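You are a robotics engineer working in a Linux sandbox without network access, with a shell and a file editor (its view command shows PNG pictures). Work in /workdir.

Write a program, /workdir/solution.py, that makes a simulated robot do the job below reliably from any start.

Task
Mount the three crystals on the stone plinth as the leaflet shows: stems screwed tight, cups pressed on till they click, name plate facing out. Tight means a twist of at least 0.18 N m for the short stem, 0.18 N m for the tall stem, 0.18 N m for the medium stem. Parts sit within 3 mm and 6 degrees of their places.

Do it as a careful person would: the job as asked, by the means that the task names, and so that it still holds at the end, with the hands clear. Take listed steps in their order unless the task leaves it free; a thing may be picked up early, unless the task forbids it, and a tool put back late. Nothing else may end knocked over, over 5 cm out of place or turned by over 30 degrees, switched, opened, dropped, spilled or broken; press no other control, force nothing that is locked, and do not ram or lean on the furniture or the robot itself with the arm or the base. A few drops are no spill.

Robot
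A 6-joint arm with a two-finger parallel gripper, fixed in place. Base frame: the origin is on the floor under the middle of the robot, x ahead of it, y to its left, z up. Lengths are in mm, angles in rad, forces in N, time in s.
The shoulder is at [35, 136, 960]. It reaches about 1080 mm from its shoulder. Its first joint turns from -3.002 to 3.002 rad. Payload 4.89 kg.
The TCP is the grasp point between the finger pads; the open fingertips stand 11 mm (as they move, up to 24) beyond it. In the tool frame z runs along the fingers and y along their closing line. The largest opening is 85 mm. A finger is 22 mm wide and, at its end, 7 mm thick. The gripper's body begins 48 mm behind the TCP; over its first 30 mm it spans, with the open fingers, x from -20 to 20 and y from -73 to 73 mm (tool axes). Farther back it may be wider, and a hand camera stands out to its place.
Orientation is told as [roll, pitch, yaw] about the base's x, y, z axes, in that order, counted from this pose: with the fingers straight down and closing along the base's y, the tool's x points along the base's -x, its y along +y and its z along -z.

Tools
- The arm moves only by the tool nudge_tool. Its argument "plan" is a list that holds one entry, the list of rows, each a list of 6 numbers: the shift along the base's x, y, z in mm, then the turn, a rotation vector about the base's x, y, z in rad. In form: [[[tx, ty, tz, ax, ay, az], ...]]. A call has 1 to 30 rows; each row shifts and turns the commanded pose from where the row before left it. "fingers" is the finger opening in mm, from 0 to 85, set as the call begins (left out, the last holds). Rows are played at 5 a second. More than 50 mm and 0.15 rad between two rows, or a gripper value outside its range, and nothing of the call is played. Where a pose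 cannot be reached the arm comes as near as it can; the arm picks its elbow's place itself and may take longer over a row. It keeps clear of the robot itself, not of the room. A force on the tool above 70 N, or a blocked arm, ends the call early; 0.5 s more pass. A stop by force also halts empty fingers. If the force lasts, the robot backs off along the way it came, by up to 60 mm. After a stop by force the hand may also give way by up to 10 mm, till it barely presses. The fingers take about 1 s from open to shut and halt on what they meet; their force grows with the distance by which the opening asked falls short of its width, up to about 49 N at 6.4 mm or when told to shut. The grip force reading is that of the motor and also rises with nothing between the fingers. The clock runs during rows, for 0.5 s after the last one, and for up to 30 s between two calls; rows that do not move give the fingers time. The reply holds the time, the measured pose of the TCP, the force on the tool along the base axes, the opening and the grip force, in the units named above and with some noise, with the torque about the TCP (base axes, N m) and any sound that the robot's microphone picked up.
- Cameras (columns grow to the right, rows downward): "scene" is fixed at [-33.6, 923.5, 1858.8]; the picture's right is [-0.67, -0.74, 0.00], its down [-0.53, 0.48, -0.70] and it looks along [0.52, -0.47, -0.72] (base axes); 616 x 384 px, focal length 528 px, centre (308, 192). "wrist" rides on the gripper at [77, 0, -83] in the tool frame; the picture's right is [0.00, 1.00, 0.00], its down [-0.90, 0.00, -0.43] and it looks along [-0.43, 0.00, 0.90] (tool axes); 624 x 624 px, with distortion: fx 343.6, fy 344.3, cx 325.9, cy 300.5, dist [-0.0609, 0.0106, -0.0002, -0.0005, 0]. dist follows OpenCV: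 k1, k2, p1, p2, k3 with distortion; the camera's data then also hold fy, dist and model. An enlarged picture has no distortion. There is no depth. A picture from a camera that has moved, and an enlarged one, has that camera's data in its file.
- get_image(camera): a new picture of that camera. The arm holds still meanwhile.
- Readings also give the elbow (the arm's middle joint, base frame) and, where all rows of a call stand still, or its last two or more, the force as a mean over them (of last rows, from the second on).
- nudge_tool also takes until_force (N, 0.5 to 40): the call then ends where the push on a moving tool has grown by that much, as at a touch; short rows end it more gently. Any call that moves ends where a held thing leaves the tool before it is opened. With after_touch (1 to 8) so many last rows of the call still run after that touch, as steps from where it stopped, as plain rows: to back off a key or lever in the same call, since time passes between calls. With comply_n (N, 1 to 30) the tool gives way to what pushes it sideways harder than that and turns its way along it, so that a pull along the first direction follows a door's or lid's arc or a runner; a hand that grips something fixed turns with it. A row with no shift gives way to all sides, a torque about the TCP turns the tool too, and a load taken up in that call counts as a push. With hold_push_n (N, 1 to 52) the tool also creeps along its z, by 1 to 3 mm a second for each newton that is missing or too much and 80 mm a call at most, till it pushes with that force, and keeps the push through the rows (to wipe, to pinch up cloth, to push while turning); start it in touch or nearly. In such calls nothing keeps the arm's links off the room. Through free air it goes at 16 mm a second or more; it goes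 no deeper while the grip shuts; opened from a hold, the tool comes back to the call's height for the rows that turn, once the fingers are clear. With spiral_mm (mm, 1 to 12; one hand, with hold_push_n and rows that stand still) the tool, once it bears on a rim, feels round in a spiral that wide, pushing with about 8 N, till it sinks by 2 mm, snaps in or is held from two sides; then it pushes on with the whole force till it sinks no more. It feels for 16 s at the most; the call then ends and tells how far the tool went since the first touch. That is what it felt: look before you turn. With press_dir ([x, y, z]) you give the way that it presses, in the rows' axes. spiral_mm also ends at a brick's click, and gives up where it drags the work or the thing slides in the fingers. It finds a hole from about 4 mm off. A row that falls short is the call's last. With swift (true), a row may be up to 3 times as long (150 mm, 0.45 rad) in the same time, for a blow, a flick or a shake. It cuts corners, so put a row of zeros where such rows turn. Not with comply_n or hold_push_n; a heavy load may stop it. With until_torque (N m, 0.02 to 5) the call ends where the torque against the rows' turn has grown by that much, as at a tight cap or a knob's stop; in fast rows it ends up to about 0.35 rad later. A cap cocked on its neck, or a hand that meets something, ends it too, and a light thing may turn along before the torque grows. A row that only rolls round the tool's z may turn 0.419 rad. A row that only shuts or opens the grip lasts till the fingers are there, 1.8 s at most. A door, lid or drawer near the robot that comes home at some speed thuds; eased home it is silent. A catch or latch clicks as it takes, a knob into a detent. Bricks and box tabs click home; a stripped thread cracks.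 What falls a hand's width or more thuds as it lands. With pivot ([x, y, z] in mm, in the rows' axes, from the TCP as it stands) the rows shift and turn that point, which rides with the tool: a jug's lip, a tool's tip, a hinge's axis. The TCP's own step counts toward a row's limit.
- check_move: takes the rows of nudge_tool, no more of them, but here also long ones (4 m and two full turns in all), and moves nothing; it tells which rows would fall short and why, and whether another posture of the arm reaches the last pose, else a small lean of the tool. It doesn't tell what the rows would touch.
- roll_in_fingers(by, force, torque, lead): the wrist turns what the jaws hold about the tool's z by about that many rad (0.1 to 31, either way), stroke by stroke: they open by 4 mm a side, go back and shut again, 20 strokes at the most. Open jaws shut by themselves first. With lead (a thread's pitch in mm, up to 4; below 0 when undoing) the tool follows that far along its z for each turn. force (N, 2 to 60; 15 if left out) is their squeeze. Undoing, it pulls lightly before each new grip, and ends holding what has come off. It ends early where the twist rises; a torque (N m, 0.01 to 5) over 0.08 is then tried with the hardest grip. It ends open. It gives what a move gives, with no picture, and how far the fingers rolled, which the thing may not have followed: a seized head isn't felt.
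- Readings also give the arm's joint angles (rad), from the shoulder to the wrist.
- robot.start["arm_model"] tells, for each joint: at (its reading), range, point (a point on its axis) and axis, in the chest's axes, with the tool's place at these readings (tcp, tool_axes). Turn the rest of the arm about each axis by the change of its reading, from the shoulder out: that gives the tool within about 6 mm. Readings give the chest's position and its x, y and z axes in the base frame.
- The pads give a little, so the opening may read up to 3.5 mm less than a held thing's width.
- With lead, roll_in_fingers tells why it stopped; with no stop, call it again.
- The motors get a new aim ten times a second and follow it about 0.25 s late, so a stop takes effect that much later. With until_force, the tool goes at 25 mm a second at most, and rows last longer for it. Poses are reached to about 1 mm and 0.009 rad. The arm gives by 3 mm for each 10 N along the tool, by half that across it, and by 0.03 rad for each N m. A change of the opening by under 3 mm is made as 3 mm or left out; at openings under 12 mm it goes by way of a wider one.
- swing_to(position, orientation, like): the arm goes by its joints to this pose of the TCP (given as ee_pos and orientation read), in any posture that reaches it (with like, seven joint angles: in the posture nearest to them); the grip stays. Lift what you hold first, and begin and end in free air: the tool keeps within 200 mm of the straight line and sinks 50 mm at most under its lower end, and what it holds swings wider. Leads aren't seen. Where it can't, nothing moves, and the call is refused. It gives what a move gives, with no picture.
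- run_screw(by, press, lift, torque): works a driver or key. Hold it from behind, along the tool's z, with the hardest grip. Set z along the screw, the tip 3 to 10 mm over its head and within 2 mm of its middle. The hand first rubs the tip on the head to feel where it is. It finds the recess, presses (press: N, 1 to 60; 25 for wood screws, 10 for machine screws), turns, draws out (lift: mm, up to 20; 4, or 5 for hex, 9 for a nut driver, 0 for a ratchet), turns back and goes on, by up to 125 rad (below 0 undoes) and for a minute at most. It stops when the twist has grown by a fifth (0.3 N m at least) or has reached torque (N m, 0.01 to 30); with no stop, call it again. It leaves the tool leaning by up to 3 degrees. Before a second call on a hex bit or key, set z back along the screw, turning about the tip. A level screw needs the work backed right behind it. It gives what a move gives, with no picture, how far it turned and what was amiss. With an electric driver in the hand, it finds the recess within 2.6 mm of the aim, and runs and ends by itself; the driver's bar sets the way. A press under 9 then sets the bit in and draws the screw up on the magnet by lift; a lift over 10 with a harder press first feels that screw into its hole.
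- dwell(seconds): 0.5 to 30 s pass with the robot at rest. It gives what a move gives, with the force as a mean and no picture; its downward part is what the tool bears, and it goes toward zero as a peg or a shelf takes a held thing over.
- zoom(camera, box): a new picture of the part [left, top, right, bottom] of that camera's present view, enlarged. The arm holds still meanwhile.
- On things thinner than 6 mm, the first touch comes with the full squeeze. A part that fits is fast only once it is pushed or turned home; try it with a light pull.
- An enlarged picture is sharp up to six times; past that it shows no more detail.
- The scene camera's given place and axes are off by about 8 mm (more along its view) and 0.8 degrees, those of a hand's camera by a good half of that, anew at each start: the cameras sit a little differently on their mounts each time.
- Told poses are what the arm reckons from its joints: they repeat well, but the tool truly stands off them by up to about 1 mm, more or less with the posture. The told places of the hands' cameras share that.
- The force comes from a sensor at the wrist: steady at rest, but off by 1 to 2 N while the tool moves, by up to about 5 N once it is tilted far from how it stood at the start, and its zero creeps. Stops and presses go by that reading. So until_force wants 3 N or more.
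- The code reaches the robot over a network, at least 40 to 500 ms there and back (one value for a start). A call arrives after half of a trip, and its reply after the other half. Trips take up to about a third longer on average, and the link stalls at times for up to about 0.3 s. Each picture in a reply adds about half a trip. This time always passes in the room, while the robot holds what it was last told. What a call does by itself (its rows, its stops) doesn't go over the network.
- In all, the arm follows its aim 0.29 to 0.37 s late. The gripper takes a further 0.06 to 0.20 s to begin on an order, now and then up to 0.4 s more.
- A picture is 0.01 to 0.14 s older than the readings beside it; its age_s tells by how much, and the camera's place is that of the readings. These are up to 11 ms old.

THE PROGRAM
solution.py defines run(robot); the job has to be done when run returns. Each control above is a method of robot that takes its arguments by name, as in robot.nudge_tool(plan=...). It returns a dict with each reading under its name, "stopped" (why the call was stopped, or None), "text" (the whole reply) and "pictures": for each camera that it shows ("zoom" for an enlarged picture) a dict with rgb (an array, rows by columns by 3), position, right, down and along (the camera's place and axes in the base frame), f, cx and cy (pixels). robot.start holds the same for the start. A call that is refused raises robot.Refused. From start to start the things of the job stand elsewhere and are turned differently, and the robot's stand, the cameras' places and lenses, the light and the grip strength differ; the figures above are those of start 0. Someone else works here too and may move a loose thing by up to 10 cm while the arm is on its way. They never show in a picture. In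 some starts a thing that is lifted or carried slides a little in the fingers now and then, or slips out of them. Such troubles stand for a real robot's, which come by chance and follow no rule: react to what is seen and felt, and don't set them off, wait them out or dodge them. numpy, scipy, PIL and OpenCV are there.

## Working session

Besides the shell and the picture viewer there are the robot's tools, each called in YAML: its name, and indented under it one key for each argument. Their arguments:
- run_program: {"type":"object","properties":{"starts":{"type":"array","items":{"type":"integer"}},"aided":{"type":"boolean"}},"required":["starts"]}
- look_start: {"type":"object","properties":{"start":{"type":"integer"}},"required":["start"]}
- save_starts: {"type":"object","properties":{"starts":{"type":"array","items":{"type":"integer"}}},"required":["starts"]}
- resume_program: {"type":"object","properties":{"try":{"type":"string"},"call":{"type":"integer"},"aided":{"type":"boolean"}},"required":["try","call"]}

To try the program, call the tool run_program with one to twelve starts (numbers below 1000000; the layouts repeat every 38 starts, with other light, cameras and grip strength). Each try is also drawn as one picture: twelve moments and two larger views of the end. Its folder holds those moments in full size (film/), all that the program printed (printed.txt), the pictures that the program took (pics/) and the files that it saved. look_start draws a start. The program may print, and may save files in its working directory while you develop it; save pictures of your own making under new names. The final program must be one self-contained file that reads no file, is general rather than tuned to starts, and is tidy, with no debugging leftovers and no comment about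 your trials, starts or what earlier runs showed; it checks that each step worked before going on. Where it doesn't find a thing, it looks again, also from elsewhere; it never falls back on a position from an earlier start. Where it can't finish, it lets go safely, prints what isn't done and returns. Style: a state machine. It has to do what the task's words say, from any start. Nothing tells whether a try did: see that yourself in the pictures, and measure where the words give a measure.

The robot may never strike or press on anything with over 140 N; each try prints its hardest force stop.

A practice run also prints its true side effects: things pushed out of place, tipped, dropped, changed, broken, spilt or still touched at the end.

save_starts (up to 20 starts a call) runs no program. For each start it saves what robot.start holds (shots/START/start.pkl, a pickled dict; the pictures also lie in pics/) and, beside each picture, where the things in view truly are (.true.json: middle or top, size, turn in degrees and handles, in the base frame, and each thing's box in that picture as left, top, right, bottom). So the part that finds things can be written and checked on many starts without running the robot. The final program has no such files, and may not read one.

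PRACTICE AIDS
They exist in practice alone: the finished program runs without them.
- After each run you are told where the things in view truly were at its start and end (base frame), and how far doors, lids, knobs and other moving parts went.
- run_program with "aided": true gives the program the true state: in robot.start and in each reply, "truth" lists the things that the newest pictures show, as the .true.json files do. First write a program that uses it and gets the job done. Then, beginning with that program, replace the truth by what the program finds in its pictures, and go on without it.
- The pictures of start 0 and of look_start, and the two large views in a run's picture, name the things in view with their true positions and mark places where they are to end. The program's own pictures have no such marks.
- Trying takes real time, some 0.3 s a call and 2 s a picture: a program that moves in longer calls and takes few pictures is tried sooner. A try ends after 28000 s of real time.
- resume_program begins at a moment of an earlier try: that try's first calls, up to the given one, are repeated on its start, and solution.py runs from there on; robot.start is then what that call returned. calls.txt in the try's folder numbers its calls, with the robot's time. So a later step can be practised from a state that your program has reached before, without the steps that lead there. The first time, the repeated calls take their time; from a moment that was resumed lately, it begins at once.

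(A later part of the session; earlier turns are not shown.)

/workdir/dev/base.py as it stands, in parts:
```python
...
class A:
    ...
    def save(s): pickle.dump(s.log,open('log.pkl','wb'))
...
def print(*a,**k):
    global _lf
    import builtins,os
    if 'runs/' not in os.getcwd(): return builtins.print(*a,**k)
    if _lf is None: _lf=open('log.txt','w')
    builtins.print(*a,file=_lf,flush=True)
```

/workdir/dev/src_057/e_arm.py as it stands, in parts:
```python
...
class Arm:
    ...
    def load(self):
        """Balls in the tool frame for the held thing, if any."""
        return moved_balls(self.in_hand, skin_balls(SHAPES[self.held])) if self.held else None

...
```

run_program:
  starts: [1039,1040,1041,1042,1043,1044,1045,1046,1047,1048]

```text
start 1039: the program ran to its end; ended at 1616 s after 710 calls; force stops 0; side effects: none; picture: runs/062_start1039/film.png
truly, at the start (base frame, mm): stone plinth middle [418.0, -723.0, 764.0], turned 70.0 degrees; step plate middle [286.0, -630.0, 761.0], turned -132.0 degrees; name plate middle [204.0, -932.0, 765.0], turned -135.0 degrees; rose quartz ball middle [245.0, -527.0, 764.0], turned 164.0 degrees; amethyst point middle [327.0, -888.0, 778.0], turned 154.0 degrees; selenite tower middle [97.0, -725.0, 774.0], turned -106.0 degrees; short stem middle [640.0, -605.0, 753.0], turned -104.0 degrees; claw cup middle [543.0, -580.0, 767.0], turned -120.0 degrees; tall stem middle [615.0, -563.0, 759.0], turned -67.0 degrees; deep cup middle [436.0, -391.0, 756.0], turned -20.0 degrees; medium stem middle [362.0, -485.0, 753.0], turned 107.0 degrees; wide cup middle [704.0, -498.0, 750.0], turned 67.0 degrees; peg board middle [551.0, -514.0, 749.0], turned -130.0 degrees;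 blue plug middle [709.0, -349.0, 746.0], turned -135.0 degrees; blue lead middle [669.0, -258.0, 743.0]; plate rest middle [286.0, -630.0, 749.0], turned -132.0 degrees
truly, at the end (base frame, mm): stone plinth middle [438.0, -717.0, 764.0], turned 60.0 degrees; step plate middle [426.0, -711.0, 776.0], turned -120.0 degrees; name plate middle [470.0, -735.0, 789.0], turned 60.0 degrees; rose quartz ball middle [387.0, -780.0, 864.0], turned 165.0 degrees; amethyst point middle [426.0, -711.0, 931.0], turned 152.0 degrees; selenite tower middle [466.0, -640.0, 897.0], turned -69.0 degrees; short stem middle [387.0, -780.0, 806.0], turned 13.0 degrees; tall stem middle [426.0, -710.0, 833.0], turned 21.0 degrees; deep cup middle [426.0, -710.0, 895.0], turned -58.0 degrees; medium stem middle [466.0, -641.0, 818.0], turned 109.0 degrees; wide cup middle [466.0, -641.0, 860.0], turned 13.0 degrees; peg board middle [551.0, -514.0, 749.0], turned -130.0 degrees; blue plug middle [709.0, -349.0, 746.0], turned -135.0 degrees; blue lead middle [669.0, -258.0, 743.0]; plate rest middle [286.0, -630.0, 749.0], turned -132.0 degrees; blue plug middle [760.0, -298.0, 746.0], turned -135.0 degrees
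Mounted: step plate.
Mounted: short stem.
Mounted: tall stem.
Mounted: medium stem.
Mounted: claw cup.
Mounted: deep cup.
Mounted: wide cup.
Mounted: rose quartz ball.
Mounted: amethyst point.
Setback: the selenite tower slid in the fingers.
Setback: the plinth is not where it was.
Setback: the selenite tower slid in the fingers.
Mounted: selenite tower.
Mounted: name plate.
The crystal stand is complete.

start 1040: the program ran to its end; ended at 1472 s after 693 calls; force stops 0; side effects: none; picture: runs/062_start1040/film.png
truly, at the start (base frame, mm): stone plinth middle [920.0, 262.0, 764.0], turned -84.0 degrees; step plate middle [654.0, 182.0, 761.0], turned -76.0 degrees; name plate middle [956.0, 6.0, 765.0], turned -93.0 degrees; rose quartz ball middle [868.0, -113.0, 764.0], turned 41.0 degrees; amethyst point middle [791.0, -158.0, 778.0], turned -6.0 degrees; selenite tower middle [729.0, -74.0, 774.0], turned 114.0 degrees; short stem middle [622.0, 477.0, 753.0], turned 104.0 degrees; claw cup middle [766.0, 326.0, 757.0], turned -60.0 degrees; tall stem middle [608.0, 372.0, 750.0], turned 111.0 degrees; deep cup middle [691.0, 440.0, 766.0], turned 71.0 degrees; medium stem middle [645.0, 541.0, 753.0], turned -18.0 degrees; wide cup middle [731.0, 639.0, 750.0], turned -42.0 degrees
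truly, at the end (base frame, mm): stone plinth middle [919.0, 262.0, 764.0], turned -84.0 degrees; step plate middle [933.0, 263.0, 776.0], turned -84.0 degrees; name plate middle [884.0, 258.0, 789.0], turned -84.0 degrees; rose quartz ball middle [924.0, 343.0, 864.0], turned 63.0 degrees; amethyst point middle [933.0, 263.0, 931.0], turned 22.0 degrees; selenite tower middle [942.0, 184.0, 897.0], turned 133.0 degrees; short stem middle [924.0, 343.0, 806.0], turned 142.0 degrees; claw cup middle [924.0, 343.0, 841.0], turned -69.0 degrees; tall stem middle [933.0, 264.0, 833.0], turned -134.0 degrees; deep cup middle [933.0, 264.0, 895.0], turned 63.0 degrees; medium stem middle [942.0, 184.0, 818.0], turned 55.0 degrees; wide cup middle [942.0, 184.0, 860.0], turned -66.0 degrees
Mounted: step plate.
Mounted: short stem.
Mounted: tall stem.
Mounted: medium stem.
Mounted: claw cup.
Mounted: deep cup.
Mounted: wide cup.
Mounted: rose quartz ball.
Mounted: amethyst point.
Mounted: selenite tower.
Mounted: name plate.
The crystal stand is complete.

start 1041: the program ran to its end; ended at 1614 s after 739 calls; force stops 0; side effects: none; picture: runs/062_start1041/film.png
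truly, at the start (base frame, mm): stone plinth middle [722.0, 297.0, 764.0], turned -92.0 degrees; step plate middle [580.0, 290.0, 761.0], turned -67.0 degrees; name plate middle [794.0, -4.0, 765.0], turned -96.0 degrees; rose quartz ball middle [710.0, 115.0, 764.0], turned 13.0 degrees; amethyst point middle [580.0, 13.0, 778.0], turned 163.0 degrees; selenite tower middle [558.0, 93.0, 774.0], turned 49.0 degrees; short stem middle [816.0, 354.0, 753.0], turned -126.0 degrees; claw cup middle [836.0, 644.0, 757.0], turned 172.0 degrees; tall stem middle [857.0, 508.0, 753.0], turned 106.0 degrees; deep cup middle [693.0, 584.0, 766.0], turned -69.0 degrees; medium stem middle [545.0, 515.0, 753.0], turned -69.0 degrees; wide cup middle [622.0, 654.0, 750.0], turned 132.0 degrees; crystal board middle [719.0, 4.0, 749.0], turned -96.0 degrees; plate rest middle [580.0, 290.0, 749.0], turned -67.0 degrees
truly, at the end (base frame, mm): stone plinth middle [722.0, 297.0, 764.0], turned -92.0 degrees; step plate middle [736.0, 297.0, 776.0], turned -92.0 degrees; name plate middle [686.0, 297.0, 789.0], turned -92.0 degrees; rose quartz ball middle [738.0, 376.0, 864.0], turned 42.0 degrees; amethyst point middle [736.0, 296.0, 931.0], turned -165.0 degrees; selenite tower middle [734.0, 217.0, 897.0], turned 60.0 degrees; short stem middle [738.0, 376.0, 806.0], turned -127.0 degrees; claw cup middle [738.0, 376.0, 841.0], turned 168.0 degrees; tall stem middle [736.0, 296.0, 833.0], turned 137.0 degrees; deep cup middle [736.0, 296.0, 895.0], turned -94.0 degrees; medium stem middle [734.0, 216.0, 818.0], turned 171.0 degrees; wide cup middle [734.0, 216.0, 860.0], turned 109.0 degrees; crystal board middle [719.0, 4.0, 749.0], turned -96.0 degrees; plate rest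 middle [580.0, 290.0, 749.0], turned -67.0 degrees
Mounted: step plate.
Mounted: short stem.
Mounted: tall stem.
Mounted: medium stem.
Setback: the claw cup is not fast yet.
Mounted: claw cup.
Mounted: deep cup.
Mounted: wide cup.
Mounted: rose quartz ball.
Mounted: amethyst point.
Mounted: selenite tower.
Mounted: name plate.
The crystal stand is complete.

start 1042: the program ran to its end; ended at 1687 s after 799 calls; force stops 0; side effects: none; picture: runs/062_start1042/film.png
truly, at the start (base frame, mm): stone plinth middle [783.0, 205.0, 764.0], turned -80.0 degrees; step plate middle [652.0, 233.0, 761.0], turned -80.0 degrees; name plate middle [741.0, -38.0, 765.0], turned -93.0 degrees; rose quartz ball middle [865.0, -111.0, 764.0], turned 168.0 degrees; amethyst point middle [704.0, -171.0, 778.0], turned -76.0 degrees; selenite tower middle [891.0, 188.0, 774.0], turned 1.0 degrees; short stem middle [631.0, 382.0, 753.0], turned 74.0 degrees; claw cup middle [768.0, 425.0, 767.0], turned 159.0 degrees; tall stem middle [875.0, 563.0, 754.0], turned 31.0 degrees; deep cup middle [670.0, 598.0, 756.0], turned -67.0 degrees; medium stem middle [569.0, 332.0, 753.0], turned 141.0 degrees; wide cup middle [930.0, 381.0, 750.0], turned -34.0 degrees
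truly, at the end (base frame, mm): stone plinth middle [783.0, 205.0, 764.0], turned -80.0 degrees; step plate middle [797.0, 207.0, 776.0], turned -80.0 degrees; name plate middle [747.0, 199.0, 789.0], turned -80.0 degrees; rose quartz ball middle [783.0, 286.0, 864.0], turned -153.0 degrees; amethyst point middle [797.0, 208.0, 931.0], turned -50.0 degrees; selenite tower middle [809.0, 128.0, 897.0], turned -30.0 degrees; short stem middle [783.0, 286.0, 806.0], turned 179.0 degrees; claw cup middle [783.0, 286.0, 841.0], turned 115.0 degrees; tall stem middle [796.0, 207.0, 833.0], turned -157.0 degrees; deep cup middle [796.0, 207.0, 895.0], turned -84.0 degrees; medium stem middle [810.0, 128.0, 818.0], turned 164.0 degrees; wide cup middle [810.0, 128.0, 860.0], turned -32.0 degrees
Mounted: step plate.
Mounted: short stem.
Mounted: tall stem.
Mounted: medium stem.
Mounted: claw cup.
Mounted: deep cup.
Setback: the wide cup is not where it was.
Setback: the wide cup had to be pushed clear.
Setback: there is no way to take the wide cup.
Setback: the wide cup is not fast yet.
Mounted: wide cup.
Mounted: rose quartz ball.
Mounted: amethyst point.
Mounted: selenite tower.
Mounted: name plate.
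The crystal stand is complete.

start 1043: the program ran to its end; ended at 1566 s after 716 calls; force stops 0; side effects: none; picture: runs/062_start1043/film.png
truly, at the start (base frame, mm): stone plinth middle [760.0, 62.0, 764.0], turned -100.0 degrees; step plate middle [640.0, 80.0, 761.0], turned -90.0 degrees; name plate middle [777.0, -250.0, 765.0], turned -122.0 degrees; rose quartz ball middle [597.0, -119.0, 764.0], turned 170.0 degrees; amethyst point middle [675.0, -242.0, 788.0], turned -167.0 degrees; selenite tower middle [862.0, -192.0, 774.0], turned -55.0 degrees; short stem middle [864.0, 285.0, 753.0], turned 7.0 degrees; claw cup middle [958.0, 378.0, 757.0], turned -116.0 degrees; tall stem middle [881.0, 214.0, 753.0], turned 76.0 degrees; deep cup middle [869.0, 65.0, 756.0], turned 180.0 degrees; medium stem middle [556.0, 115.0, 753.0], turned -131.0 degrees; wide cup middle [583.0, 330.0, 750.0], turned 178.0 degrees; peg board middle [740.0, 335.0, 749.0], turned -90.0 degrees; plate rest middle [640.0, 80.0, 749.0], turned -90.0 degrees; blue lead middle [655.0, 590.0, 743.0]; blue plug middle [748.0, 554.0, 746.0], turned -90.0 degrees
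truly, at the end (base frame, mm): stone plinth middle [759.0, 62.0, 764.0], turned -100.0 degrees; step plate middle [773.0, 60.0, 776.0], turned -100.0 degrees; name plate middle [724.0, 68.0, 789.0], turned -100.0 degrees; rose quartz ball middle [787.0, 138.0, 864.0], turned -155.0 degrees; amethyst point middle [773.0, 60.0, 931.0], turned -175.0 degrees; selenite tower middle [758.0, -19.0, 897.0], turned -36.0 degrees; short stem middle [787.0, 138.0, 806.0], turned 48.0 degrees; claw cup middle [787.0, 138.0, 841.0], turned -130.0 degrees; tall stem middle [773.0, 60.0, 833.0], turned -147.0 degrees; deep cup middle [773.0, 60.0, 895.0], turned 170.0 degrees; medium stem middle [759.0, -19.0, 818.0], turned -64.0 degrees; wide cup middle [759.0, -19.0, 860.0], turned -172.0 degrees; peg board middle [740.0, 335.0, 749.0], turned -90.0 degrees; plate rest middle [640.0, 80.0, 749.0], turned -90.0 degrees; blue lead middle [655.0, 590.0, 743.0]; blue plug middle [748.0, 554.0, 746.0], turned -90.0 degrees
Mounted: step plate.
Setback: the short stem is no longer where it was.
Setback: the short stem is not where it was.
Mounted: short stem.
Mounted: tall stem.
Mounted: medium stem.
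Mounted: claw cup.
Mounted: deep cup.
Mounted: wide cup.
Mounted: rose quartz ball.
Mounted: amethyst point.
Mounted: selenite tower.
Mounted: name plate.
The crystal stand is complete.

start 1044: the program ran to its end; ended at 1726 s after 780 calls; force stops 0; side effects: none; picture: runs/062_start1044/film.png
truly, at the start (base frame, mm): stone plinth middle [824.0, 211.0, 764.0], turned -92.0 degrees; step plate middle [672.0, 237.0, 761.0], turned -97.0 degrees; name plate middle [924.0, -68.0, 765.0], turned -91.0 degrees; rose quartz ball middle [670.0, -172.0, 764.0], turned -66.0 degrees; amethyst point middle [805.0, -181.0, 751.0], turned 176.0 degrees; selenite tower middle [694.0, 20.0, 774.0], turned 16.0 degrees; short stem middle [707.0, 384.0, 753.0], turned -92.0 degrees; claw cup middle [911.0, 473.0, 767.0], turned 81.0 degrees; tall stem middle [921.0, 276.0, 753.0], turned -138.0 degrees; deep cup middle [645.0, 534.0, 756.0], turned -86.0 degrees; medium stem middle [850.0, 559.0, 753.0], turned 88.0 degrees; wide cup middle [769.0, 610.0, 750.0], turned 175.0 degrees
truly, at the end (base frame, mm): stone plinth middle [823.0, 211.0, 764.0], turned -92.0 degrees; step plate middle [838.0, 210.0, 776.0], turned -92.0 degrees; name plate middle [788.0, 212.0, 789.0], turned -92.0 degrees; rose quartz ball middle [841.0, 290.0, 864.0], turned -23.0 degrees; amethyst point middle [838.0, 210.0, 931.0], turned 72.0 degrees; selenite tower middle [835.0, 130.0, 897.0], turned 16.0 degrees; short stem middle [841.0, 290.0, 806.0], turned 159.0 degrees; claw cup middle [841.0, 290.0, 841.0], turned 41.0 degrees; tall stem middle [837.0, 210.0, 833.0], turned 170.0 degrees; deep cup middle [837.0, 210.0, 895.0], turned -119.0 degrees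; medium stem middle [834.0, 130.0, 818.0], turned -161.0 degrees; wide cup middle [834.0, 130.0, 860.0], turned 130.0 degrees
Mounted: step plate.
Mounted: short stem.
Mounted: tall stem.
Mounted: medium stem.
Setback: the claw cup is not fast yet.
Mounted: claw cup.
Mounted: deep cup.
Mounted: wide cup.
Mounted: rose quartz ball.
Mounted: amethyst point.
Mounted: selenite tower.
Mounted: name plate.
The crystal stand is complete.

start 1045: the program ran to its end; ended at 1617 s after 723 calls; force stops 0; side effects: none; picture: runs/062_start1045/film.png
truly, at the start (base frame, mm): stone plinth middle [725.0, 153.0, 764.0], turned -114.0 degrees; step plate middle [556.0, 220.0, 761.0], turned -91.0 degrees; name plate middle [715.0, -75.0, 765.0], turned -90.0 degrees; rose quartz ball middle [511.0, 46.0, 764.0], turned 18.0 degrees; amethyst point middle [775.0, -148.0, 778.0], turned 99.0 degrees; selenite tower middle [479.0, -62.0, 774.0], turned -71.0 degrees; short stem middle [529.0, 449.0, 756.0], turned 175.0 degrees; claw cup middle [831.0, 362.0, 757.0], turned -87.0 degrees; tall stem middle [689.0, 491.0, 759.0], turned 5.0 degrees; deep cup middle [491.0, 354.0, 756.0], turned 8.0 degrees; medium stem middle [553.0, 540.0, 753.0], turned 70.0 degrees; wide cup middle [480.0, 284.0, 750.0], turned 157.0 degrees
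truly, at the end (base frame, mm): stone plinth middle [725.0, 153.0, 764.0], turned -114.0 degrees; step plate middle [738.0, 148.0, 776.0], turned -114.0 degrees; name plate middle [692.0, 168.0, 789.0], turned -114.0 degrees; rose quartz ball middle [771.0, 221.0, 864.0], turned 9.0 degrees; amethyst point middle [738.0, 148.0, 931.0], turned 126.0 degrees; selenite tower middle [705.0, 75.0, 897.0], turned -51.0 degrees; short stem middle [771.0, 221.0, 806.0], turned 166.0 degrees; claw cup middle [771.0, 221.0, 841.0], turned -129.0 degrees; tall stem middle [738.0, 148.0, 833.0], turned 127.0 degrees; deep cup middle [738.0, 148.0, 895.0], turned -20.0 degrees; medium stem middle [705.0, 75.0, 818.0], turned 137.0 degrees; wide cup middle [705.0, 75.0, 860.0], turned 162.0 degrees
Mounted: step plate.
Mounted: short stem.
Mounted: tall stem.
Mounted: medium stem.
Mounted: claw cup.
Setback: the deep cup is no longer where it was.
Setback: the deep cup is not where it was.
Mounted: deep cup.
Mounted: wide cup.
Mounted: rose quartz ball.
Mounted: amethyst point.
Mounted: selenite tower.
Mounted: name plate.
The crystal stand is complete.

start 1046: the program ran to its end; ended at 1791 s after 751 calls; force stops 0; side effects: none; picture: runs/062_start1046/film.png
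truly, at the start (base frame, mm): stone plinth middle [760.0, 197.0, 764.0], turned -70.0 degrees; step plate middle [573.0, 271.0, 761.0], turned -98.0 degrees; name plate middle [765.0, -25.0, 765.0], turned -90.0 degrees; rose quartz ball middle [579.0, -161.0, 764.0], turned -93.0 degrees; amethyst point middle [511.0, 38.0, 778.0], turned 180.0 degrees; selenite tower middle [865.0, -130.0, 774.0], turned -20.0 degrees; short stem middle [549.0, 525.0, 753.0], turned 168.0 degrees; claw cup middle [581.0, 645.0, 757.0], turned -136.0 degrees; tall stem middle [781.0, 606.0, 753.0], turned -39.0 degrees; deep cup middle [715.0, 433.0, 766.0], turned -74.0 degrees; medium stem middle [702.0, 370.0, 753.0], turned -113.0 degrees; wide cup middle [803.0, 474.0, 753.0], turned 39.0 degrees
truly, at the end (base frame, mm): stone plinth middle [760.0, 197.0, 764.0], turned -70.0 degrees; step plate middle [774.0, 202.0, 776.0], turned -70.0 degrees; name plate middle [727.0, 185.0, 789.0], turned -70.0 degrees; rose quartz ball middle [746.0, 277.0, 864.0], turned -44.0 degrees; amethyst point middle [773.0, 202.0, 931.0], turned -175.0 degrees; selenite tower middle [801.0, 127.0, 897.0], turned 1.0 degrees; short stem middle [746.0, 277.0, 806.0], turned -139.0 degrees; claw cup middle [746.0, 277.0, 841.0], turned -175.0 degrees; tall stem middle [773.0, 202.0, 833.0], turned 151.0 degrees; deep cup middle [773.0, 202.0, 895.0], turned -93.0 degrees; medium stem middle [800.0, 126.0, 818.0], turned -176.0 degrees; wide cup middle [800.0, 126.0, 860.0], turned -4.0 degrees
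Mounted: step plate.
Mounted: short stem.
Mounted: tall stem.
Mounted: medium stem.
Mounted: claw cup.
Mounted: deep cup.
Setback: the wide cup is no longer where it was.
Setback: the wide cup is not where it was.
Mounted: wide cup.
Mounted: rose quartz ball.
Mounted: amethyst point.
Mounted: selenite tower.
Mounted: name plate.
The crystal stand is complete.

start 1047: the program ran to its end; ended at 1435 s after 710 calls; force stops 0; side effects: none; picture: runs/062_start1047/film.png
truly, at the start (base frame, mm): stone plinth middle [712.0, -362.0, 764.0], turned -130.0 degrees; step plate middle [627.0, -230.0, 761.0], turned -143.0 degrees; name plate middle [617.0, -596.0, 765.0], turned -109.0 degrees; rose quartz ball middle [424.0, -448.0, 764.0], turned -29.0 degrees; amethyst point middle [796.0, -459.0, 778.0], turned -140.0 degrees; selenite tower middle [752.0, -544.0, 774.0], turned 120.0 degrees; short stem middle [913.0, -284.0, 753.0], turned 19.0 degrees; claw cup middle [1044.0, -290.0, 757.0], turned 164.0 degrees; tall stem middle [880.0, -386.0, 753.0], turned 51.0 degrees; deep cup middle [1065.0, -78.0, 756.0], turned 174.0 degrees; medium stem middle [930.0, -157.0, 760.0], turned -23.0 degrees; wide cup middle [843.0, -49.0, 760.0], turned 106.0 degrees
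truly, at the end (base frame, mm): stone plinth middle [712.0, -362.0, 764.0], turned -130.0 degrees; step plate middle [722.0, -371.0, 776.0], turned -131.0 degrees; name plate middle [684.0, -339.0, 789.0], turned -131.0 degrees; rose quartz ball middle [774.0, -311.0, 864.0], turned -24.0 degrees; amethyst point middle [723.0, -372.0, 931.0], turned -146.0 degrees; selenite tower middle [671.0, -432.0, 897.0], turned 125.0 degrees; short stem middle [774.0, -311.0, 806.0], turned 74.0 degrees; claw cup middle [774.0, -311.0, 841.0], turned 140.0 degrees; tall stem middle [722.0, -372.0, 833.0], turned 157.0 degrees; deep cup middle [722.0, -372.0, 895.0], turned 139.0 degrees; medium stem middle [670.0, -432.0, 818.0], turned -17.0 degrees; wide cup middle [670.0, -432.0, 860.0], turned 103.0 degrees
Mounted: step plate.
Mounted: short stem.
Mounted: tall stem.
Mounted: medium stem.
Mounted: claw cup.
Mounted: deep cup.
Mounted: wide cup.
Mounted: rose quartz ball.
Mounted: amethyst point.
Mounted: selenite tower.
Mounted: name plate.
The crystal stand is complete.

start 1048: the program ran to its end; ended at 1391 s after 713 calls; force stops 0; side effects: none; picture: runs/062_start1048/film.png
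truly, at the start (base frame, mm): stone plinth middle [728.0, 273.0, 764.0], turned -81.0 degrees; step plate middle [551.0, 265.0, 761.0], turned -80.0 degrees; name plate middle [798.0, 44.0, 765.0], turned -91.0 degrees; rose quartz ball middle [755.0, -101.0, 764.0], turned -56.0 degrees; amethyst point middle [566.0, -117.0, 778.0], turned -145.0 degrees; selenite tower middle [862.0, 240.0, 774.0], turned -69.0 degrees; short stem middle [658.0, 572.0, 763.0], turned -69.0 degrees; claw cup middle [887.0, 570.0, 757.0], turned -100.0 degrees; tall stem middle [751.0, 417.0, 754.0], turned 93.0 degrees; deep cup middle [670.0, 671.0, 756.0], turned -15.0 degrees; medium stem middle [536.0, 430.0, 753.0], turned -116.0 degrees; wide cup middle [616.0, 432.0, 750.0], turned -3.0 degrees; plate rest middle [551.0, 265.0, 749.0], turned -80.0 degrees; crystal board middle [723.0, 45.0, 749.0], turned -91.0 degrees
truly, at the end (base frame, mm): stone plinth middle [728.0, 273.0, 764.0], turned -81.0 degrees; step plate middle [742.0, 275.0, 776.0], turned -82.0 degrees; name plate middle [692.0, 268.0, 789.0], turned -81.0 degrees; rose quartz ball middle [730.0, 354.0, 864.0], turned -19.0 degrees; amethyst point middle [742.0, 275.0, 931.0], turned -112.0 degrees; selenite tower middle [753.0, 195.0, 897.0], turned -60.0 degrees; short stem middle [730.0, 354.0, 806.0], turned 151.0 degrees; claw cup middle [730.0, 354.0, 841.0], turned -111.0 degrees; tall stem middle [742.0, 275.0, 833.0], turned -83.0 degrees; deep cup middle [742.0, 275.0, 895.0], turned -46.0 degrees; medium stem middle [753.0, 196.0, 818.0], turned 165.0 degrees; wide cup middle [753.0, 196.0, 860.0], turned -22.0 degrees; plate rest middle [551.0, 265.0, 749.0], turned -80.0 degrees; crystal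 board middle [723.0, 45.0, 749.0], turned -91.0 degrees
Mounted: step plate.
Mounted: short stem.
Setback: the tall stem slid in the fingers.
Mounted: tall stem.
Mounted: medium stem.
Mounted: claw cup.
Mounted: deep cup.
Mounted: wide cup.
Mounted: rose quartz ball.
Mounted: amethyst point.
Mounted: selenite tower.
Mounted: name plate.
The crystal stand is complete.
```

View /workdir/runs/062_start1039/film.png

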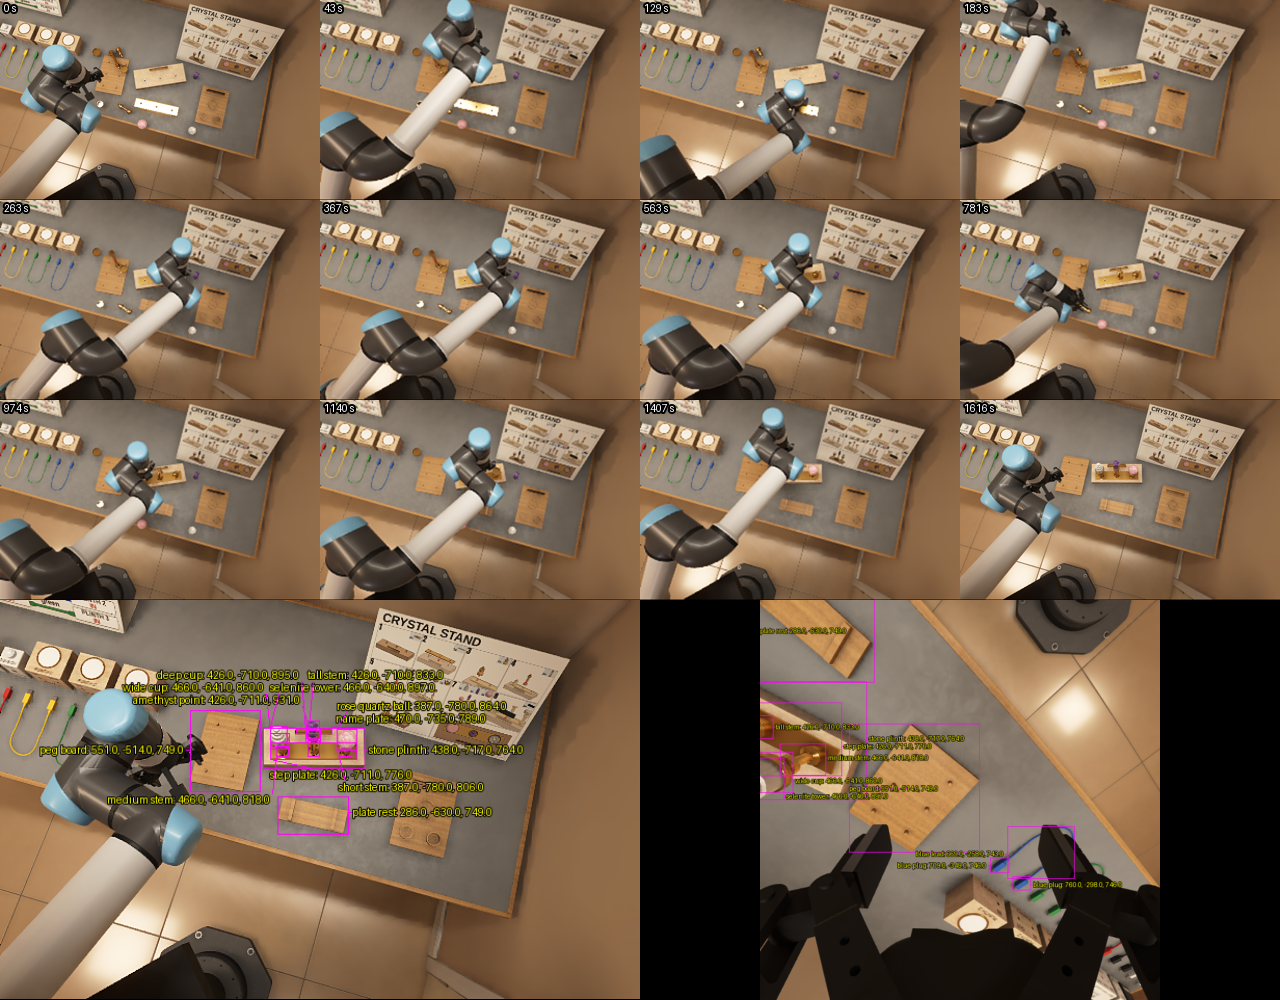

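```bash
cd /workdir && python - <<'E'
import json,glob
run='/workdir/runs/062_start1039'
calls=[l.split() for l in open(run+'/calls.txt')]
zooms=[c for c in calls if c[3]=='zoom']
files=[f for f in sorted(glob.glob(run+'/pics/*_zoom.json'))]
print(len(zooms),len(files))
byc={c[0]:f for c,f in zip(zooms,files)}
out=[]
for c in calls[590:]:
    if c[0] in byc:
        d=json.load(open(byc[c[0]]))
        out.append(f"\n{c[0]}:{c[1]} pic {byc[c[0]].split('/')[-1][:3]} {[round(v) for v in d['position']]} {[round(v,2) for v in d['along']]} f{round(d['f'])}")
    else: out.append(f" {c[0]}:{c[1]}")
print(''.join(out))
E
```

```text
190 190

591:1368.1 pic 647 [92, -648, 899] [0.03, -0.43, -0.9] f795 592:1371.3 593:1373.0 594:1374.2
595:1374.5 pic 651 [92, -648, 854] [0.03, -0.43, -0.9] f624 596:1376.8 597:1381.6
598:1381.9 pic 654 [398, -573, 1006] [0.16, -0.4, -0.9] f622
599:1382.5 pic 655 [399, -573, 1006] [0.16, -0.4, -0.9] f415 600:1386.0
601:1386.3 pic 657 [402, -572, 1031] [0.16, -0.4, -0.9] f720 602:1388.4
603:1388.7 pic 659 [406, -586, 1032] [0.14, -0.31, -0.94] f720
604:1389.3 pic 660 [406, -586, 1032] [0.14, -0.31, -0.94] f548
605:1389.8 pic 661 [406, -586, 1032] [0.14, -0.31, -0.94] f720 606:1396.0
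607:1396.3 pic 663 [223, -710, 902] [0.08, -0.33, -0.94] f720
608:1396.9 pic 664 [223, -710, 902] [0.08, -0.33, -0.94] f480
609:1398.5 pic 665 [223, -710, 902] [0.08, -0.33, -0.94] f755 610:1406.7 611:1408.5
612:1408.8 pic 669 [486, -635, 896] [0.34, -0.34, -0.88] f755 613:1410.5 614:1415.0 615:1416.6 616:1418.5 617:1420.4 618:1423.5
619:1423.8 pic 676 [474, -540, 930] [0.57, -0.61, -0.55] f1083 620:1426.8
621:1427.0 pic 678 [600, -627, 986] [0.05, -0.25, -0.97] f1077 622:1430.2
623:1430.5 pic 680 [440, -713, 1043] [0.6, -0.03, -0.8] f1363 624:1434.2
625:1434.5 pic 682 [512, -665, 1072] [-0.05, -0.02, -1.0] f564 626:1438.4
627:1438.7 pic 684 [227, -796, 1017] [0.81, 0.18, -0.57] f566 628:1443.0
629:1443.3 pic 686 [305, -540, 1008] [0.6, -0.43, -0.67] f564 630:1447.6
631:1447.9 pic 688 [318, -441, 1075] [0.48, -0.47, -0.74] f494 632:1450.8
633:1451.1 pic 690 [548, -637, 1162] [-0.07, -0.0, -1.0] f496 634:1454.5
635:1454.7 pic 692 [246, -755, 1154] [0.63, 0.1, -0.77] f496 636:1458.6
637:1458.8 pic 694 [318, -751, 1066] [0.62, 0.16, -0.77] f566 638:1462.0
639:1462.3 pic 696 [532, -659, 1072] [-0.07, -0.0, -1.0] f566 640:1465.2
641:1465.5 pic 698 [366, -518, 1011] [0.48, -0.47, -0.74] f562 642:1470.0 643:1474.9
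644:1475.2 pic 701 [514, -622, 923] [0.17, -0.4, -0.9] f917 645:1478.4 646:1480.1 647:1481.3
648:1481.6 pic 706 [514, -623, 879] [0.18, -0.39, -0.9] f761 649:1483.9 650:1486.9
651:1487.2 pic 709 [446, -565, 1030] [0.11, -0.42, -0.9] f758 652:1489.5 653:1490.8 654:1492.2 655:1495.3 656:1496.7 657:1498.8 658:1500.6 659:1503.6
660:1503.9 pic 718 [571, -566, 1087] [-0.43, -0.58, -0.69] f1078 661:1507.0
662:1507.3 pic 720 [433, -651, 1124] [-0.01, -0.21, -0.98] f1083 663:1510.2
664:1510.5 pic 722 [398, -499, 1065] [0.13, -0.8, -0.58] f1083 665:1514.4
666:1514.7 pic 724 [316, -829, 937] [-0.58, -0.62, -0.53] f951 667:1518.0
668:1518.3 pic 726 [192, -749, 904] [-0.16, -0.89, -0.43] f955 669:1521.4
670:1521.7 pic 728 [124, -877, 974] [0.1, -0.4, -0.91] f955 671:1527.1 672:1533.9
673:1534.2 pic 731 [181, -956, 924] [0.21, 0.22, -0.95] f762 674:1537.1 675:1538.9 676:1540.1 677:1542.0 678:1549.2 679:1554.8
680:1555.0 pic 738 [489, -701, 935] [-0.15, -0.27, -0.95] f316 681:1557.2 682:1560.8 683:1562.4 684:1564.4 685:1568.6 686:1570.8
687:1571.0 pic 746 [527, -609, 972] [-0.13, -0.76, -0.64] f955 688:1575.4
689:1575.7 pic 748 [338, -708, 1045] [0.39, -0.37, -0.84] f1198 690:1579.0
691:1579.3 pic 750 [364, -534, 970] [0.32, -0.86, -0.39] f1198 692:1582.5
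693:1582.8 pic 752 [283, -611, 981] [0.35, -0.89, -0.28] f1177 694:1586.1
695:1586.4 pic 754 [414, -667, 1063] [-0.07, -0.72, -0.69] f1177 696:1589.5
697:1589.8 pic 756 [284, -736, 1065] [0.35, -0.47, -0.81] f1170 698:1592.2
699:1592.5 pic 758 [324, -723, 1137] [0.36, -0.22, -0.9] f1072 700:1596.0
701:1596.3 pic 760 [345, -538, 1062] [0.29, -0.9, -0.32] f1072 702:1599.9
703:1600.1 pic 762 [504, -614, 1125] [-0.21, -0.65, -0.73] f1066 704:1603.7
705:1604.0 pic 764 [420, -664, 1121] [0.19, -0.19, -0.96] f1083 706:1607.1
707:1607.4 pic 766 [534, -538, 1091] [-0.15, -0.67, -0.73] f1083 708:1611.1
709:1611.4 pic 768 [348, -519, 1053] [0.44, -0.75, -0.5] f1083 710:1616.3
```

```bash
cd /workdir && python - <<'E'
import json,glob
from PIL import Image, ImageDraw
run='/workdir/runs/062_start1039'
calls=[l.split() for l in open(run+'/calls.txt')]
zooms=[c for c in calls if c[3]=='zoom']
files=[f for f in sorted(glob.glob(run+'/pics/*_zoom.json'))]
sel=[(c,f) for c,f in zip(zooms,files) if 566<=int(c[0])<=607]
W=300
sheet=Image.new('RGB',(W*5,W*((len(sel)+4)//5)))
for i,(c,f) in enumerate(sel):
    im=Image.open(f.replace('.json','.png')).convert('RGB'); im.thumbnail((W,W))
    ImageDraw.Draw(im).text((3,3),f"{c[0]} {c[1]}s",fill=(0,255,0))
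    sheet.paste(im,(W*(i%5),W*(i//5)))
sheet.save('/tmp/sheet.png'); print(sheet.size)
print(' '.join(f"{c[0]}:{c[1]}:{c[3][:1]}" for c in calls[562:600]))
E
```

```text
(1500, 1200)
563:1315.0:z 564:1318.0:n 565:1319.7:n 566:1320.9:n 567:1321.2:z 568:1323.5:n 569:1327.3:n 570:1327.5:z 571:1328.1:z 572:1330.3:n 573:1334.8:n 574:1336.4:n 575:1338.4:n 576:1340.4:n 577:1342.9:n 578:1343.2:z 579:1346.5:n 580:1346.8:z 581:1349.8:n 582:1350.0:z 583:1354.0:n 584:1354.3:z 585:1357.4:n 586:1357.7:z 587:1360.8:n 588:1361.1:z 589:1364.5:n 590:1367.8:n 591:1368.1:z 592:1371.3:n 593:1373.0:n 594:1374.2:n 595:1374.5:z 596:1376.8:n 597:1381.6:n 598:1381.9:z 599:1382.5:z 600:1386.0:n
```

View /tmp/sheet.png

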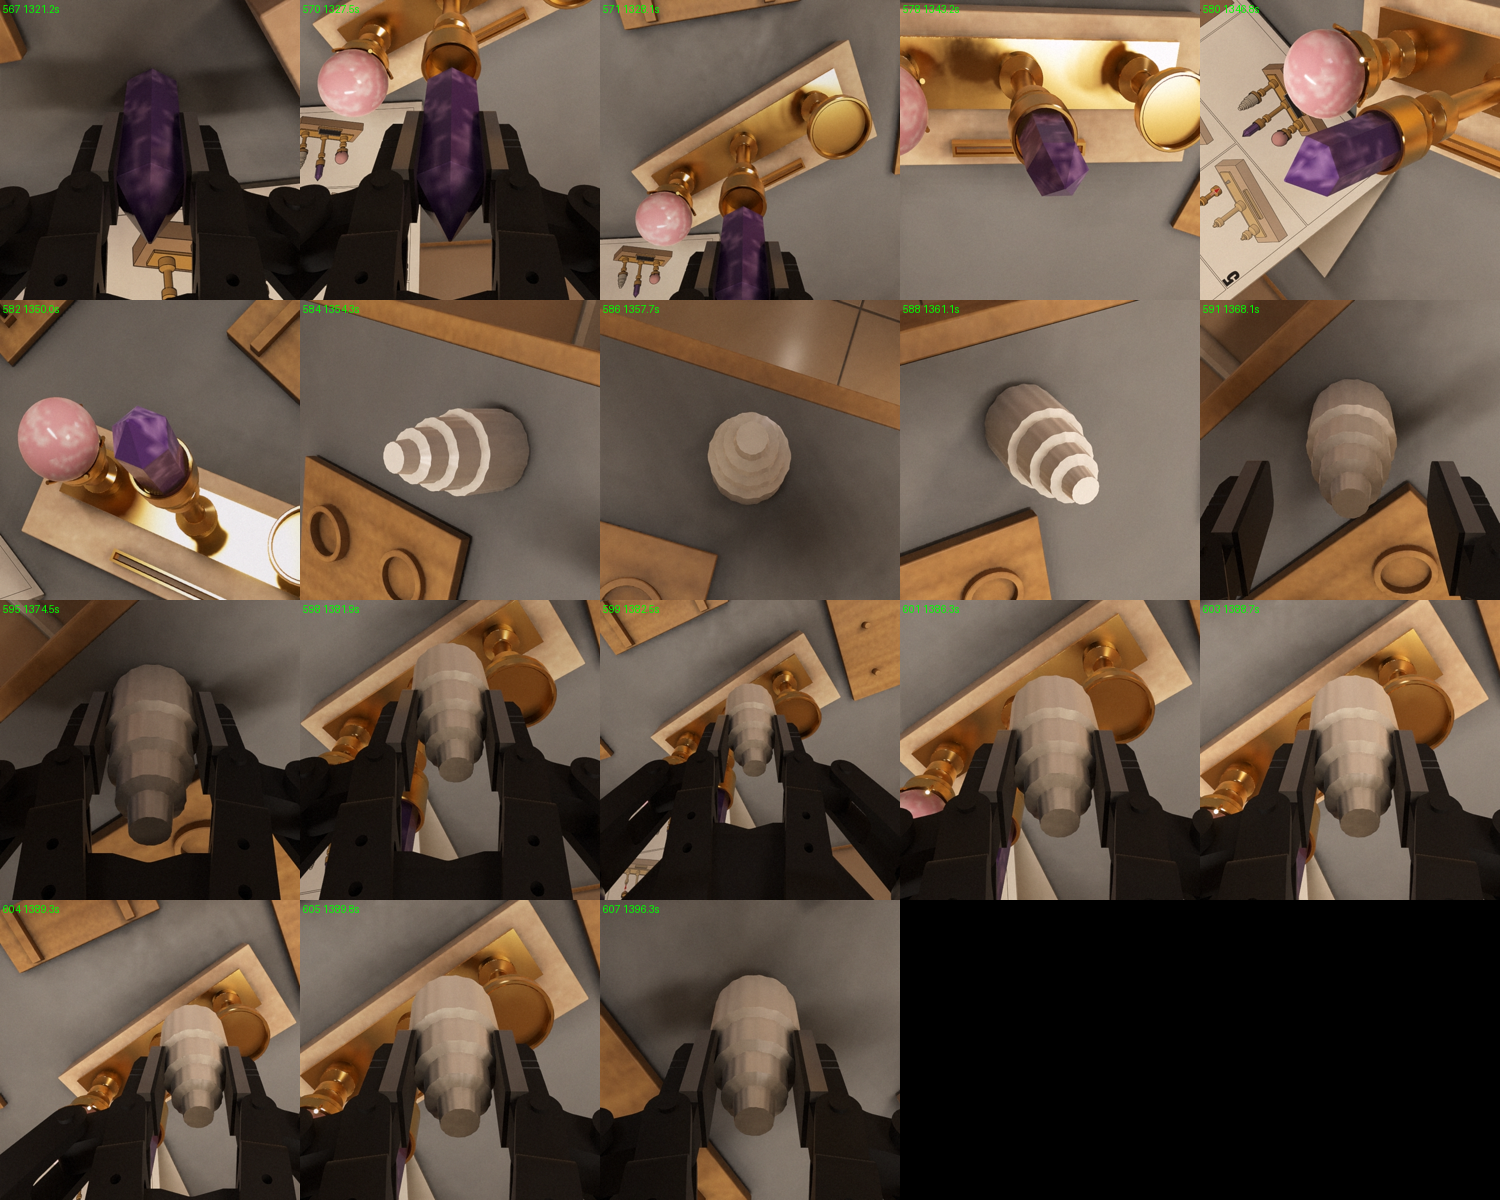

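```bash
cd /workdir && sed -n 1,13p src/h_fitter.py; sed -n 118,151p src/h_fitter.py; sed -n 171,213p src/h_fitter.py; grep -n "^HOVER\|HOVER =\|HOVER,.*=\|^ENTRY" src/*.py; sed -n 135,141p src/e_arm.py; grep -h "HOLD" runs/04[0-9]_*/printed.txt runs/05[0-2]_*/printed.txt | head -3; grep -n "class Obstacles" -A42 src/d_scene.py | cut -c1-140
```

```text
# ---------------------------------------------------------------- handling the parts

# How far above its seat a part first meets what takes it, and below which it has found its way in.
ENTRY = {"step plate": 15.0, "name plate": 10.0, "rose quartz ball": 8.0, "amethyst point": 18.0, "selenite tower": 7.0}
ENTRY |= dict.fromkeys(STEMS, 10.0) | dict.fromkeys(CUPS, PIN_LENGTH)
INSIDE = {"step plate": 4.5, "name plate": 6.5, "rose quartz ball": 4.0, "amethyst point": 4.5, "selenite tower": 3.5}
INSIDE |= dict.fromkeys(STEMS, 7.5) | dict.fromkeys(CUPS, 3.5)
LEAD, STROKE = 1.25, 2.1  # the studs' pitch, and how far the hand turns a stem in one go
DRAG = 11.0  # the push with which the fingertips take a plate along
FIRM = 50.0  # more than any push fit needs
TIGHT = 0.32  # N m: the 0.18 asked for, with a margin for the sensor's noise


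        return score, arm.tool.inverse() @ seen

    def check_hold(self):
        """Follows the held thing if it has slid in the fingers; tells how far that was, or inf if it is not made out."""
        arm = self.arm
        score, seen = self.picture_hold(self.pictured, 10)
        if score < 0.7 * self.clarity or apart(SHAPES[arm.held], seen, self.pictured) > 3:
            score, seen = self.picture_hold(self.pictured, 35)
        if score < min(0.5 * self.clarity, POSSIBLE):
            return np.inf
        slid = apart(SHAPES[arm.held], seen, self.pictured)
        if slid > 1.2:
            arm.in_hand = centred(arm.held, seen @ self.pictured.inverse() @ arm.in_hand)
            self.pictured = seen
        return slid

    def lift(self):
        arm = self.arm
        rest = arm.aim
        if arm.straight(rest.shifted(24 * Z), stride=5.0, until_force=16.0):
            arm.straight(rest)
            name = arm.held
            self.let_go(arm.gap + 6)
            raise Trouble(f"the {name} is held down")

    def let_go(self, opening):
        """Opens the fingers and draws them off what they held."""
        arm = self.arm
        if arm.held:
            self.scene.place(arm.held, arm.tool @ arm.in_hand)
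        arm.held = None
        arm.fingers(opening)
        arm.straight(arm.aim.shifted(-APPROACH * arm.aim.axis), stride=9.0)

    def hover(self, goal, height):
        """Brings the held thing exactly above the goal, from nearby."""
        arm = self.arm
        over = (goal @ arm.in_hand.inverse()).shifted(height * Z)
        arm.straight(over, stride=5.0, swing=0.05, rest=1)
        arm.settle(over, arm.in_hand.p)

    def above(self, goal):
        return (self.arm.tool @ self.arm.in_hand).p[2] - goal.p[2]

    def lower(self, goal, force=4.0):
        """Lowers the held thing till it bears on something; tells how far above the goal that is."""
        arm = self.arm
        arm.straight(arm.aim.shifted(-(self.above(goal) + 6) * Z), stride=1.5, until_force=force)
        print("LOWERED", arm.held, round(self.above(goal), 1))  # DEV
        return self.above(goal)

    def feel_in(self):
        """Feels round for the way in and pushes the held thing down it. Tells whether it sank or is held by the sides."""
        return "two sides" in (self.arm.play([], 10, hold_push_n=8.0, spiral_mm=3.5, press_dir=[0, 0, -1]) or "")

    def slot_in(self, goal):
        """Lowers an end of the held name plate into its holder; where it lands on the rim, tries to either side."""
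        for aside in (0, 1.2, -1.2, 2.4, -2.4, 3.6, -3.6):
            there = goal.shifted(aside * goal.R[:, 1])
            self.hover(there, ENTRY["name plate"] + 4)
            if self.lower(there, 6.0) < 4:
                return
        raise Trouble("the name plate did not go in")

    def insert(self, goal):
        """Lowers the held part onto or into what takes it."""
        name = self.arm.held
        self.hover(goal, ENTRY[name] + 5)
        left = self.lower(goal, 4.0 if name in WAISTS else 6.0)
        if left < -3.5:
            raise Trouble(f"nothing took the {name}")
        if left > INSIDE[name] and name != "rose quartz ball":
            caught = self.feel_in() and self.edge_on  # then it may be deeper than it seems, after a slide
            print("FELT", name, round(self.above(goal), 1))  # DEV
            if self.above(goal) > INSIDE[name] and not caught:
                raise Trouble(f"the {name} did not go in")

src/g_planner.py:5:HOVER = 22.0  # how far above its place a held thing pauses
src/h_fitter.py:4:ENTRY = {"step plate": 15.0, "name plate": 10.0, "rose quartz ball": 8.0, "amethyst point": 18.0, "selenite tower": 7.0}
src/h_fitter.py:5:ENTRY |= dict.fromkeys(STEMS, 10.0) | dict.fromkeys(CUPS, PIN_LENGTH)
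        def room(pose, wanted=margin / 3):
            return self.room(obstacles[wanted], pose, gap, load, 0.2, wanted)

        def leg(a, b, from_wrist, to_wrist):
            turning = np.linalg.norm(to_wrist - from_wrist) + abs(wrapped(yaw_of(b) - yaw_of(a)))
            n = int(max(np.linalg.norm(b - a) / stride, turning / swing)) + 1
            return [self.within_reach(a + t * (b - a), from_wrist + t * (to_wrist - from_wrist))
107:class Obstacles:
108-    """Solids in the base frame, from groups (pose, solids)."""
109-
110-    def __init__(self, groups):
111-        self.frames = np.concatenate([np.tile(pose.R, (len(solids), 1, 1)) for pose, solids in groups])
112-        self.solids = np.vstack([np.column_stack([pose.at(solids[:, :3]), solids[:, 3:]]) for pose, solids in groups])
113-
114-    def distances(self, points, enough):
115-        middle = points.mean(0, keepdims=True)
116-        spread = np.linalg.norm(points - middle, axis=1).max()
117-        near = solid_distances(middle, self.frames, self.solids)[0] < spread + enough
118-        return solid_distances(points, self.frames[near], self.solids[near]).min(1, initial=enough)
119-
120-    def gap(self, *bodies, enough=40.0):
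121-        """The least gap to any of the bodies' balls."""
122-        for balls in bodies:
123-            enough = min(enough, np.min(self.distances(balls[:, :3], enough + balls[:, 3].max()) - balls[:, 3]))
124-        return enough
125-
126-    def hide(self, points, eye):
127-        """Which points cannot be seen from the eye."""
128-        rays = points[:, None] + unit(eye - points)[:, None] * np.linspace(2.0, 8.0, 10)[:, None] ** 2
129-        return (self.distances(rays.reshape(-1, 3), 0.0) < -0.5).reshape(len(points), -1).any(1)
130-
131-
132-class Scene:
133-    """Where things are believed to be, and how far a body stays from them."""
134-
135-    def __init__(self):
136-        self.bench = None
137-        self.poses = {}
138-        self.mounted = []
139-        self.clutter = np.zeros((0, 7))
140-
141-    @property
142-    def due(self):
143-        """The next part in the leaflet's order."""
144-        return next((name for name in SEATS if name not in self.mounted), None)
145-
146-    @contextlib.contextmanager
147-    def supposing(self, poses):
148-        """Lets things stand elsewhere for a while, to plan ahead."""
149-        real = self.poses
```

```bash
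cd /workdir && sed -n 95,118p src/h_fitter.py | cut -c1-190; sed -n 150,200p src/d_scene.py | cut -c1-150; grep -h -B3 "slid in the fingers" runs/04[0-9]_*/printed.txt runs/05[0-2]_*/printed.txt | cut -c1-140 | head -12; grep -n "def moved_balls" -A3 src/*.py; grep -n "def skin_balls" -A8 src/*.py
```

```text
    def picture_hold(self, guess, reach):
        """Likeness and pose in the tool frame of the held thing, which may have slid up to reach from the guess."""
        arm = self.arm
        if self.edge_on:
            return 0.0, guess
        shape, pose = SHAPES[arm.held], arm.tool @ guess
        views = [arm.close_up(pose.at(shape.middle), shape.size + reach + 5)]
        views[0].screens = self.scene.screens(arm.held)
        pinch, closing = arm.tool.at(15 * Z), arm.tool.R[:, 1]
        down = unit(closing[2] * closing - Z)
        swivel = 0.0 if isinstance(shape, Ball) else min(0.2, 8 / shape.size)

        def fitted(start, give, spreads):
            seen = fit(shape, start, views, give * np.array([3, 1, 5, 0, swivel, 0]), spreads, arm.tool.R)
            return likeness(shape, seen, views, 0.5, 0.3), seen

        stayed = fitted(pose, 0.12, (1.2, 0.8, 0.5, 0.3))
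        swings = np.unique(swivel * np.arange(-reach // 5, reach // 5 + 1))
        slid = max((fitted(pose.turned(turn(swing * closing), pinch).shifted(drop * down), 1.0, (2.5, 1.5, 0.9, 0.5, 0.3))
                    for drop in range(-5, reach + 1, 5) for swing in swings),
                   key=lambda entry: entry[0] - 0.004 * apart(shape, entry[1], pose))
        score, seen = stayed if stayed[0] > 0.75 * slid[0] else slid
        print("HOLD", arm.held, "stay", round(stayed[0], 2), round(apart(shape, stayed[1], pose), 1), "slid", round(slid[0], 2), round(apart(shape, slid[1], pose), 1), "held:", dev_err(arm.h
        return score, arm.tool.inverse() @ seen
        self.poses = real | poses
        try:
            yield
        finally:
            self.poses = real

    def seats(self, name):
        """The poses in which a part is rightly mounted."""
        count = {"name plate": 1, "step plate": 2}.get(name, 24)
        return [self.poses["plinth"] @ level_pose(SEATS[name], 2 * np.pi * k / count) for k in range(count)]

    def misfit(self, name, pose):
        """How far a part there is from its seat: sideways, upward and in angle."""
        there = self.poses["plinth"].inverse() @ pose
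        x, y, z = there.p - SEATS[name]
        yaw = {"name plate": yaw_of(there.R[:, 0]), "step plate": wrapped(yaw_of(there.R[:, 0]), np.pi)}.get(name, 0.0)
        return np.hypot(x, y), z, np.hypot(angle_between(there.axis, Z), yaw)

    def holders(self):
        """The name plate's pose in its holder, if that has been found."""
        return [self.poses[name] @ HOLDER for name in self.poses.keys() & {"crystal board"}]

    def in_a_slot(self, pose):
        return any(is_slotted(pose, slot) for slot in self.seats("name plate") + self.holders())

    def at_seat(self, name):
        """Whether a part is about at its seat, in whatever attitude."""
        middle = SHAPES[name].middle
        return np.linalg.norm(self.poses[name].at(middle) - self.seats(name)[0].at(middle)) < 8.5

    def move_plinth(self, pose, riders=()):
        """Notes where the plinth is; what is mounted on it has gone along."""
        change = pose @ self.poses["plinth"].inverse()
        for name in {"plinth", *self.mounted, *riders}:
            self.place(name, change @ self.poses[name])

    def mark(self, point):
        """Notes that something unnamed reaches up to this point."""
        x, y, z = self.bench.frame.local(point)
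        self.clutter = np.vstack([self.clutter, box(15, 15, 0, max(z, 5.0), x, y)])

    def place(self, name, pose):
        """Notes where a thing is; it is no longer part of the unnamed clutter."""
        self.poses[name] = pose
        if len(self.clutter):
            feet = self.bench.frame.at(self.clutter[:, :3] * [1, 1, 0])
            top = pose.at(skin_balls(SHAPES[name])[:, :3])[:, 2].max() - self.bench.level
            self.clutter = self.clutter[distances_to(name, pose, feet + 10 * Z)
                                        > np.where(2 * self.clutter[:, 2] > top + 45, 14, 34)]

    def sight(self, point, eye):
src/b_shapes.py:330:def moved_balls(pose, balls):
src/b_shapes.py-331-    return np.column_stack([pose.at(balls[:, :3]), balls[:, 3]])
src/b_shapes.py-332-
src/b_shapes.py-333-
src/b_shapes.py:335:def skin_balls(shape):
src/b_shapes.py-336-    """Small balls all over a thing, in its own frame."""
src/b_shapes.py-337-    points = []
src/b_shapes.py-338-    for x, y, z, hx, hy, hz, is_round in shape.solids:
src/b_shapes.py-339-        for level in np.linspace(z - hz, z + hz, int(hz / 6) + 2):
src/b_shapes.py-340-            ring = circle((0, 0, level), hx, 10) if is_round else rectangle(hx, hy, level, 8)
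src/b_shapes.py-341-            points.append(ring[:, :3] + [x, y, 0])
src/b_shapes.py-342-    points = np.vstack(points)
src/b_shapes.py-343-    return np.column_stack([points, np.full(len(points), 0.5)])
```

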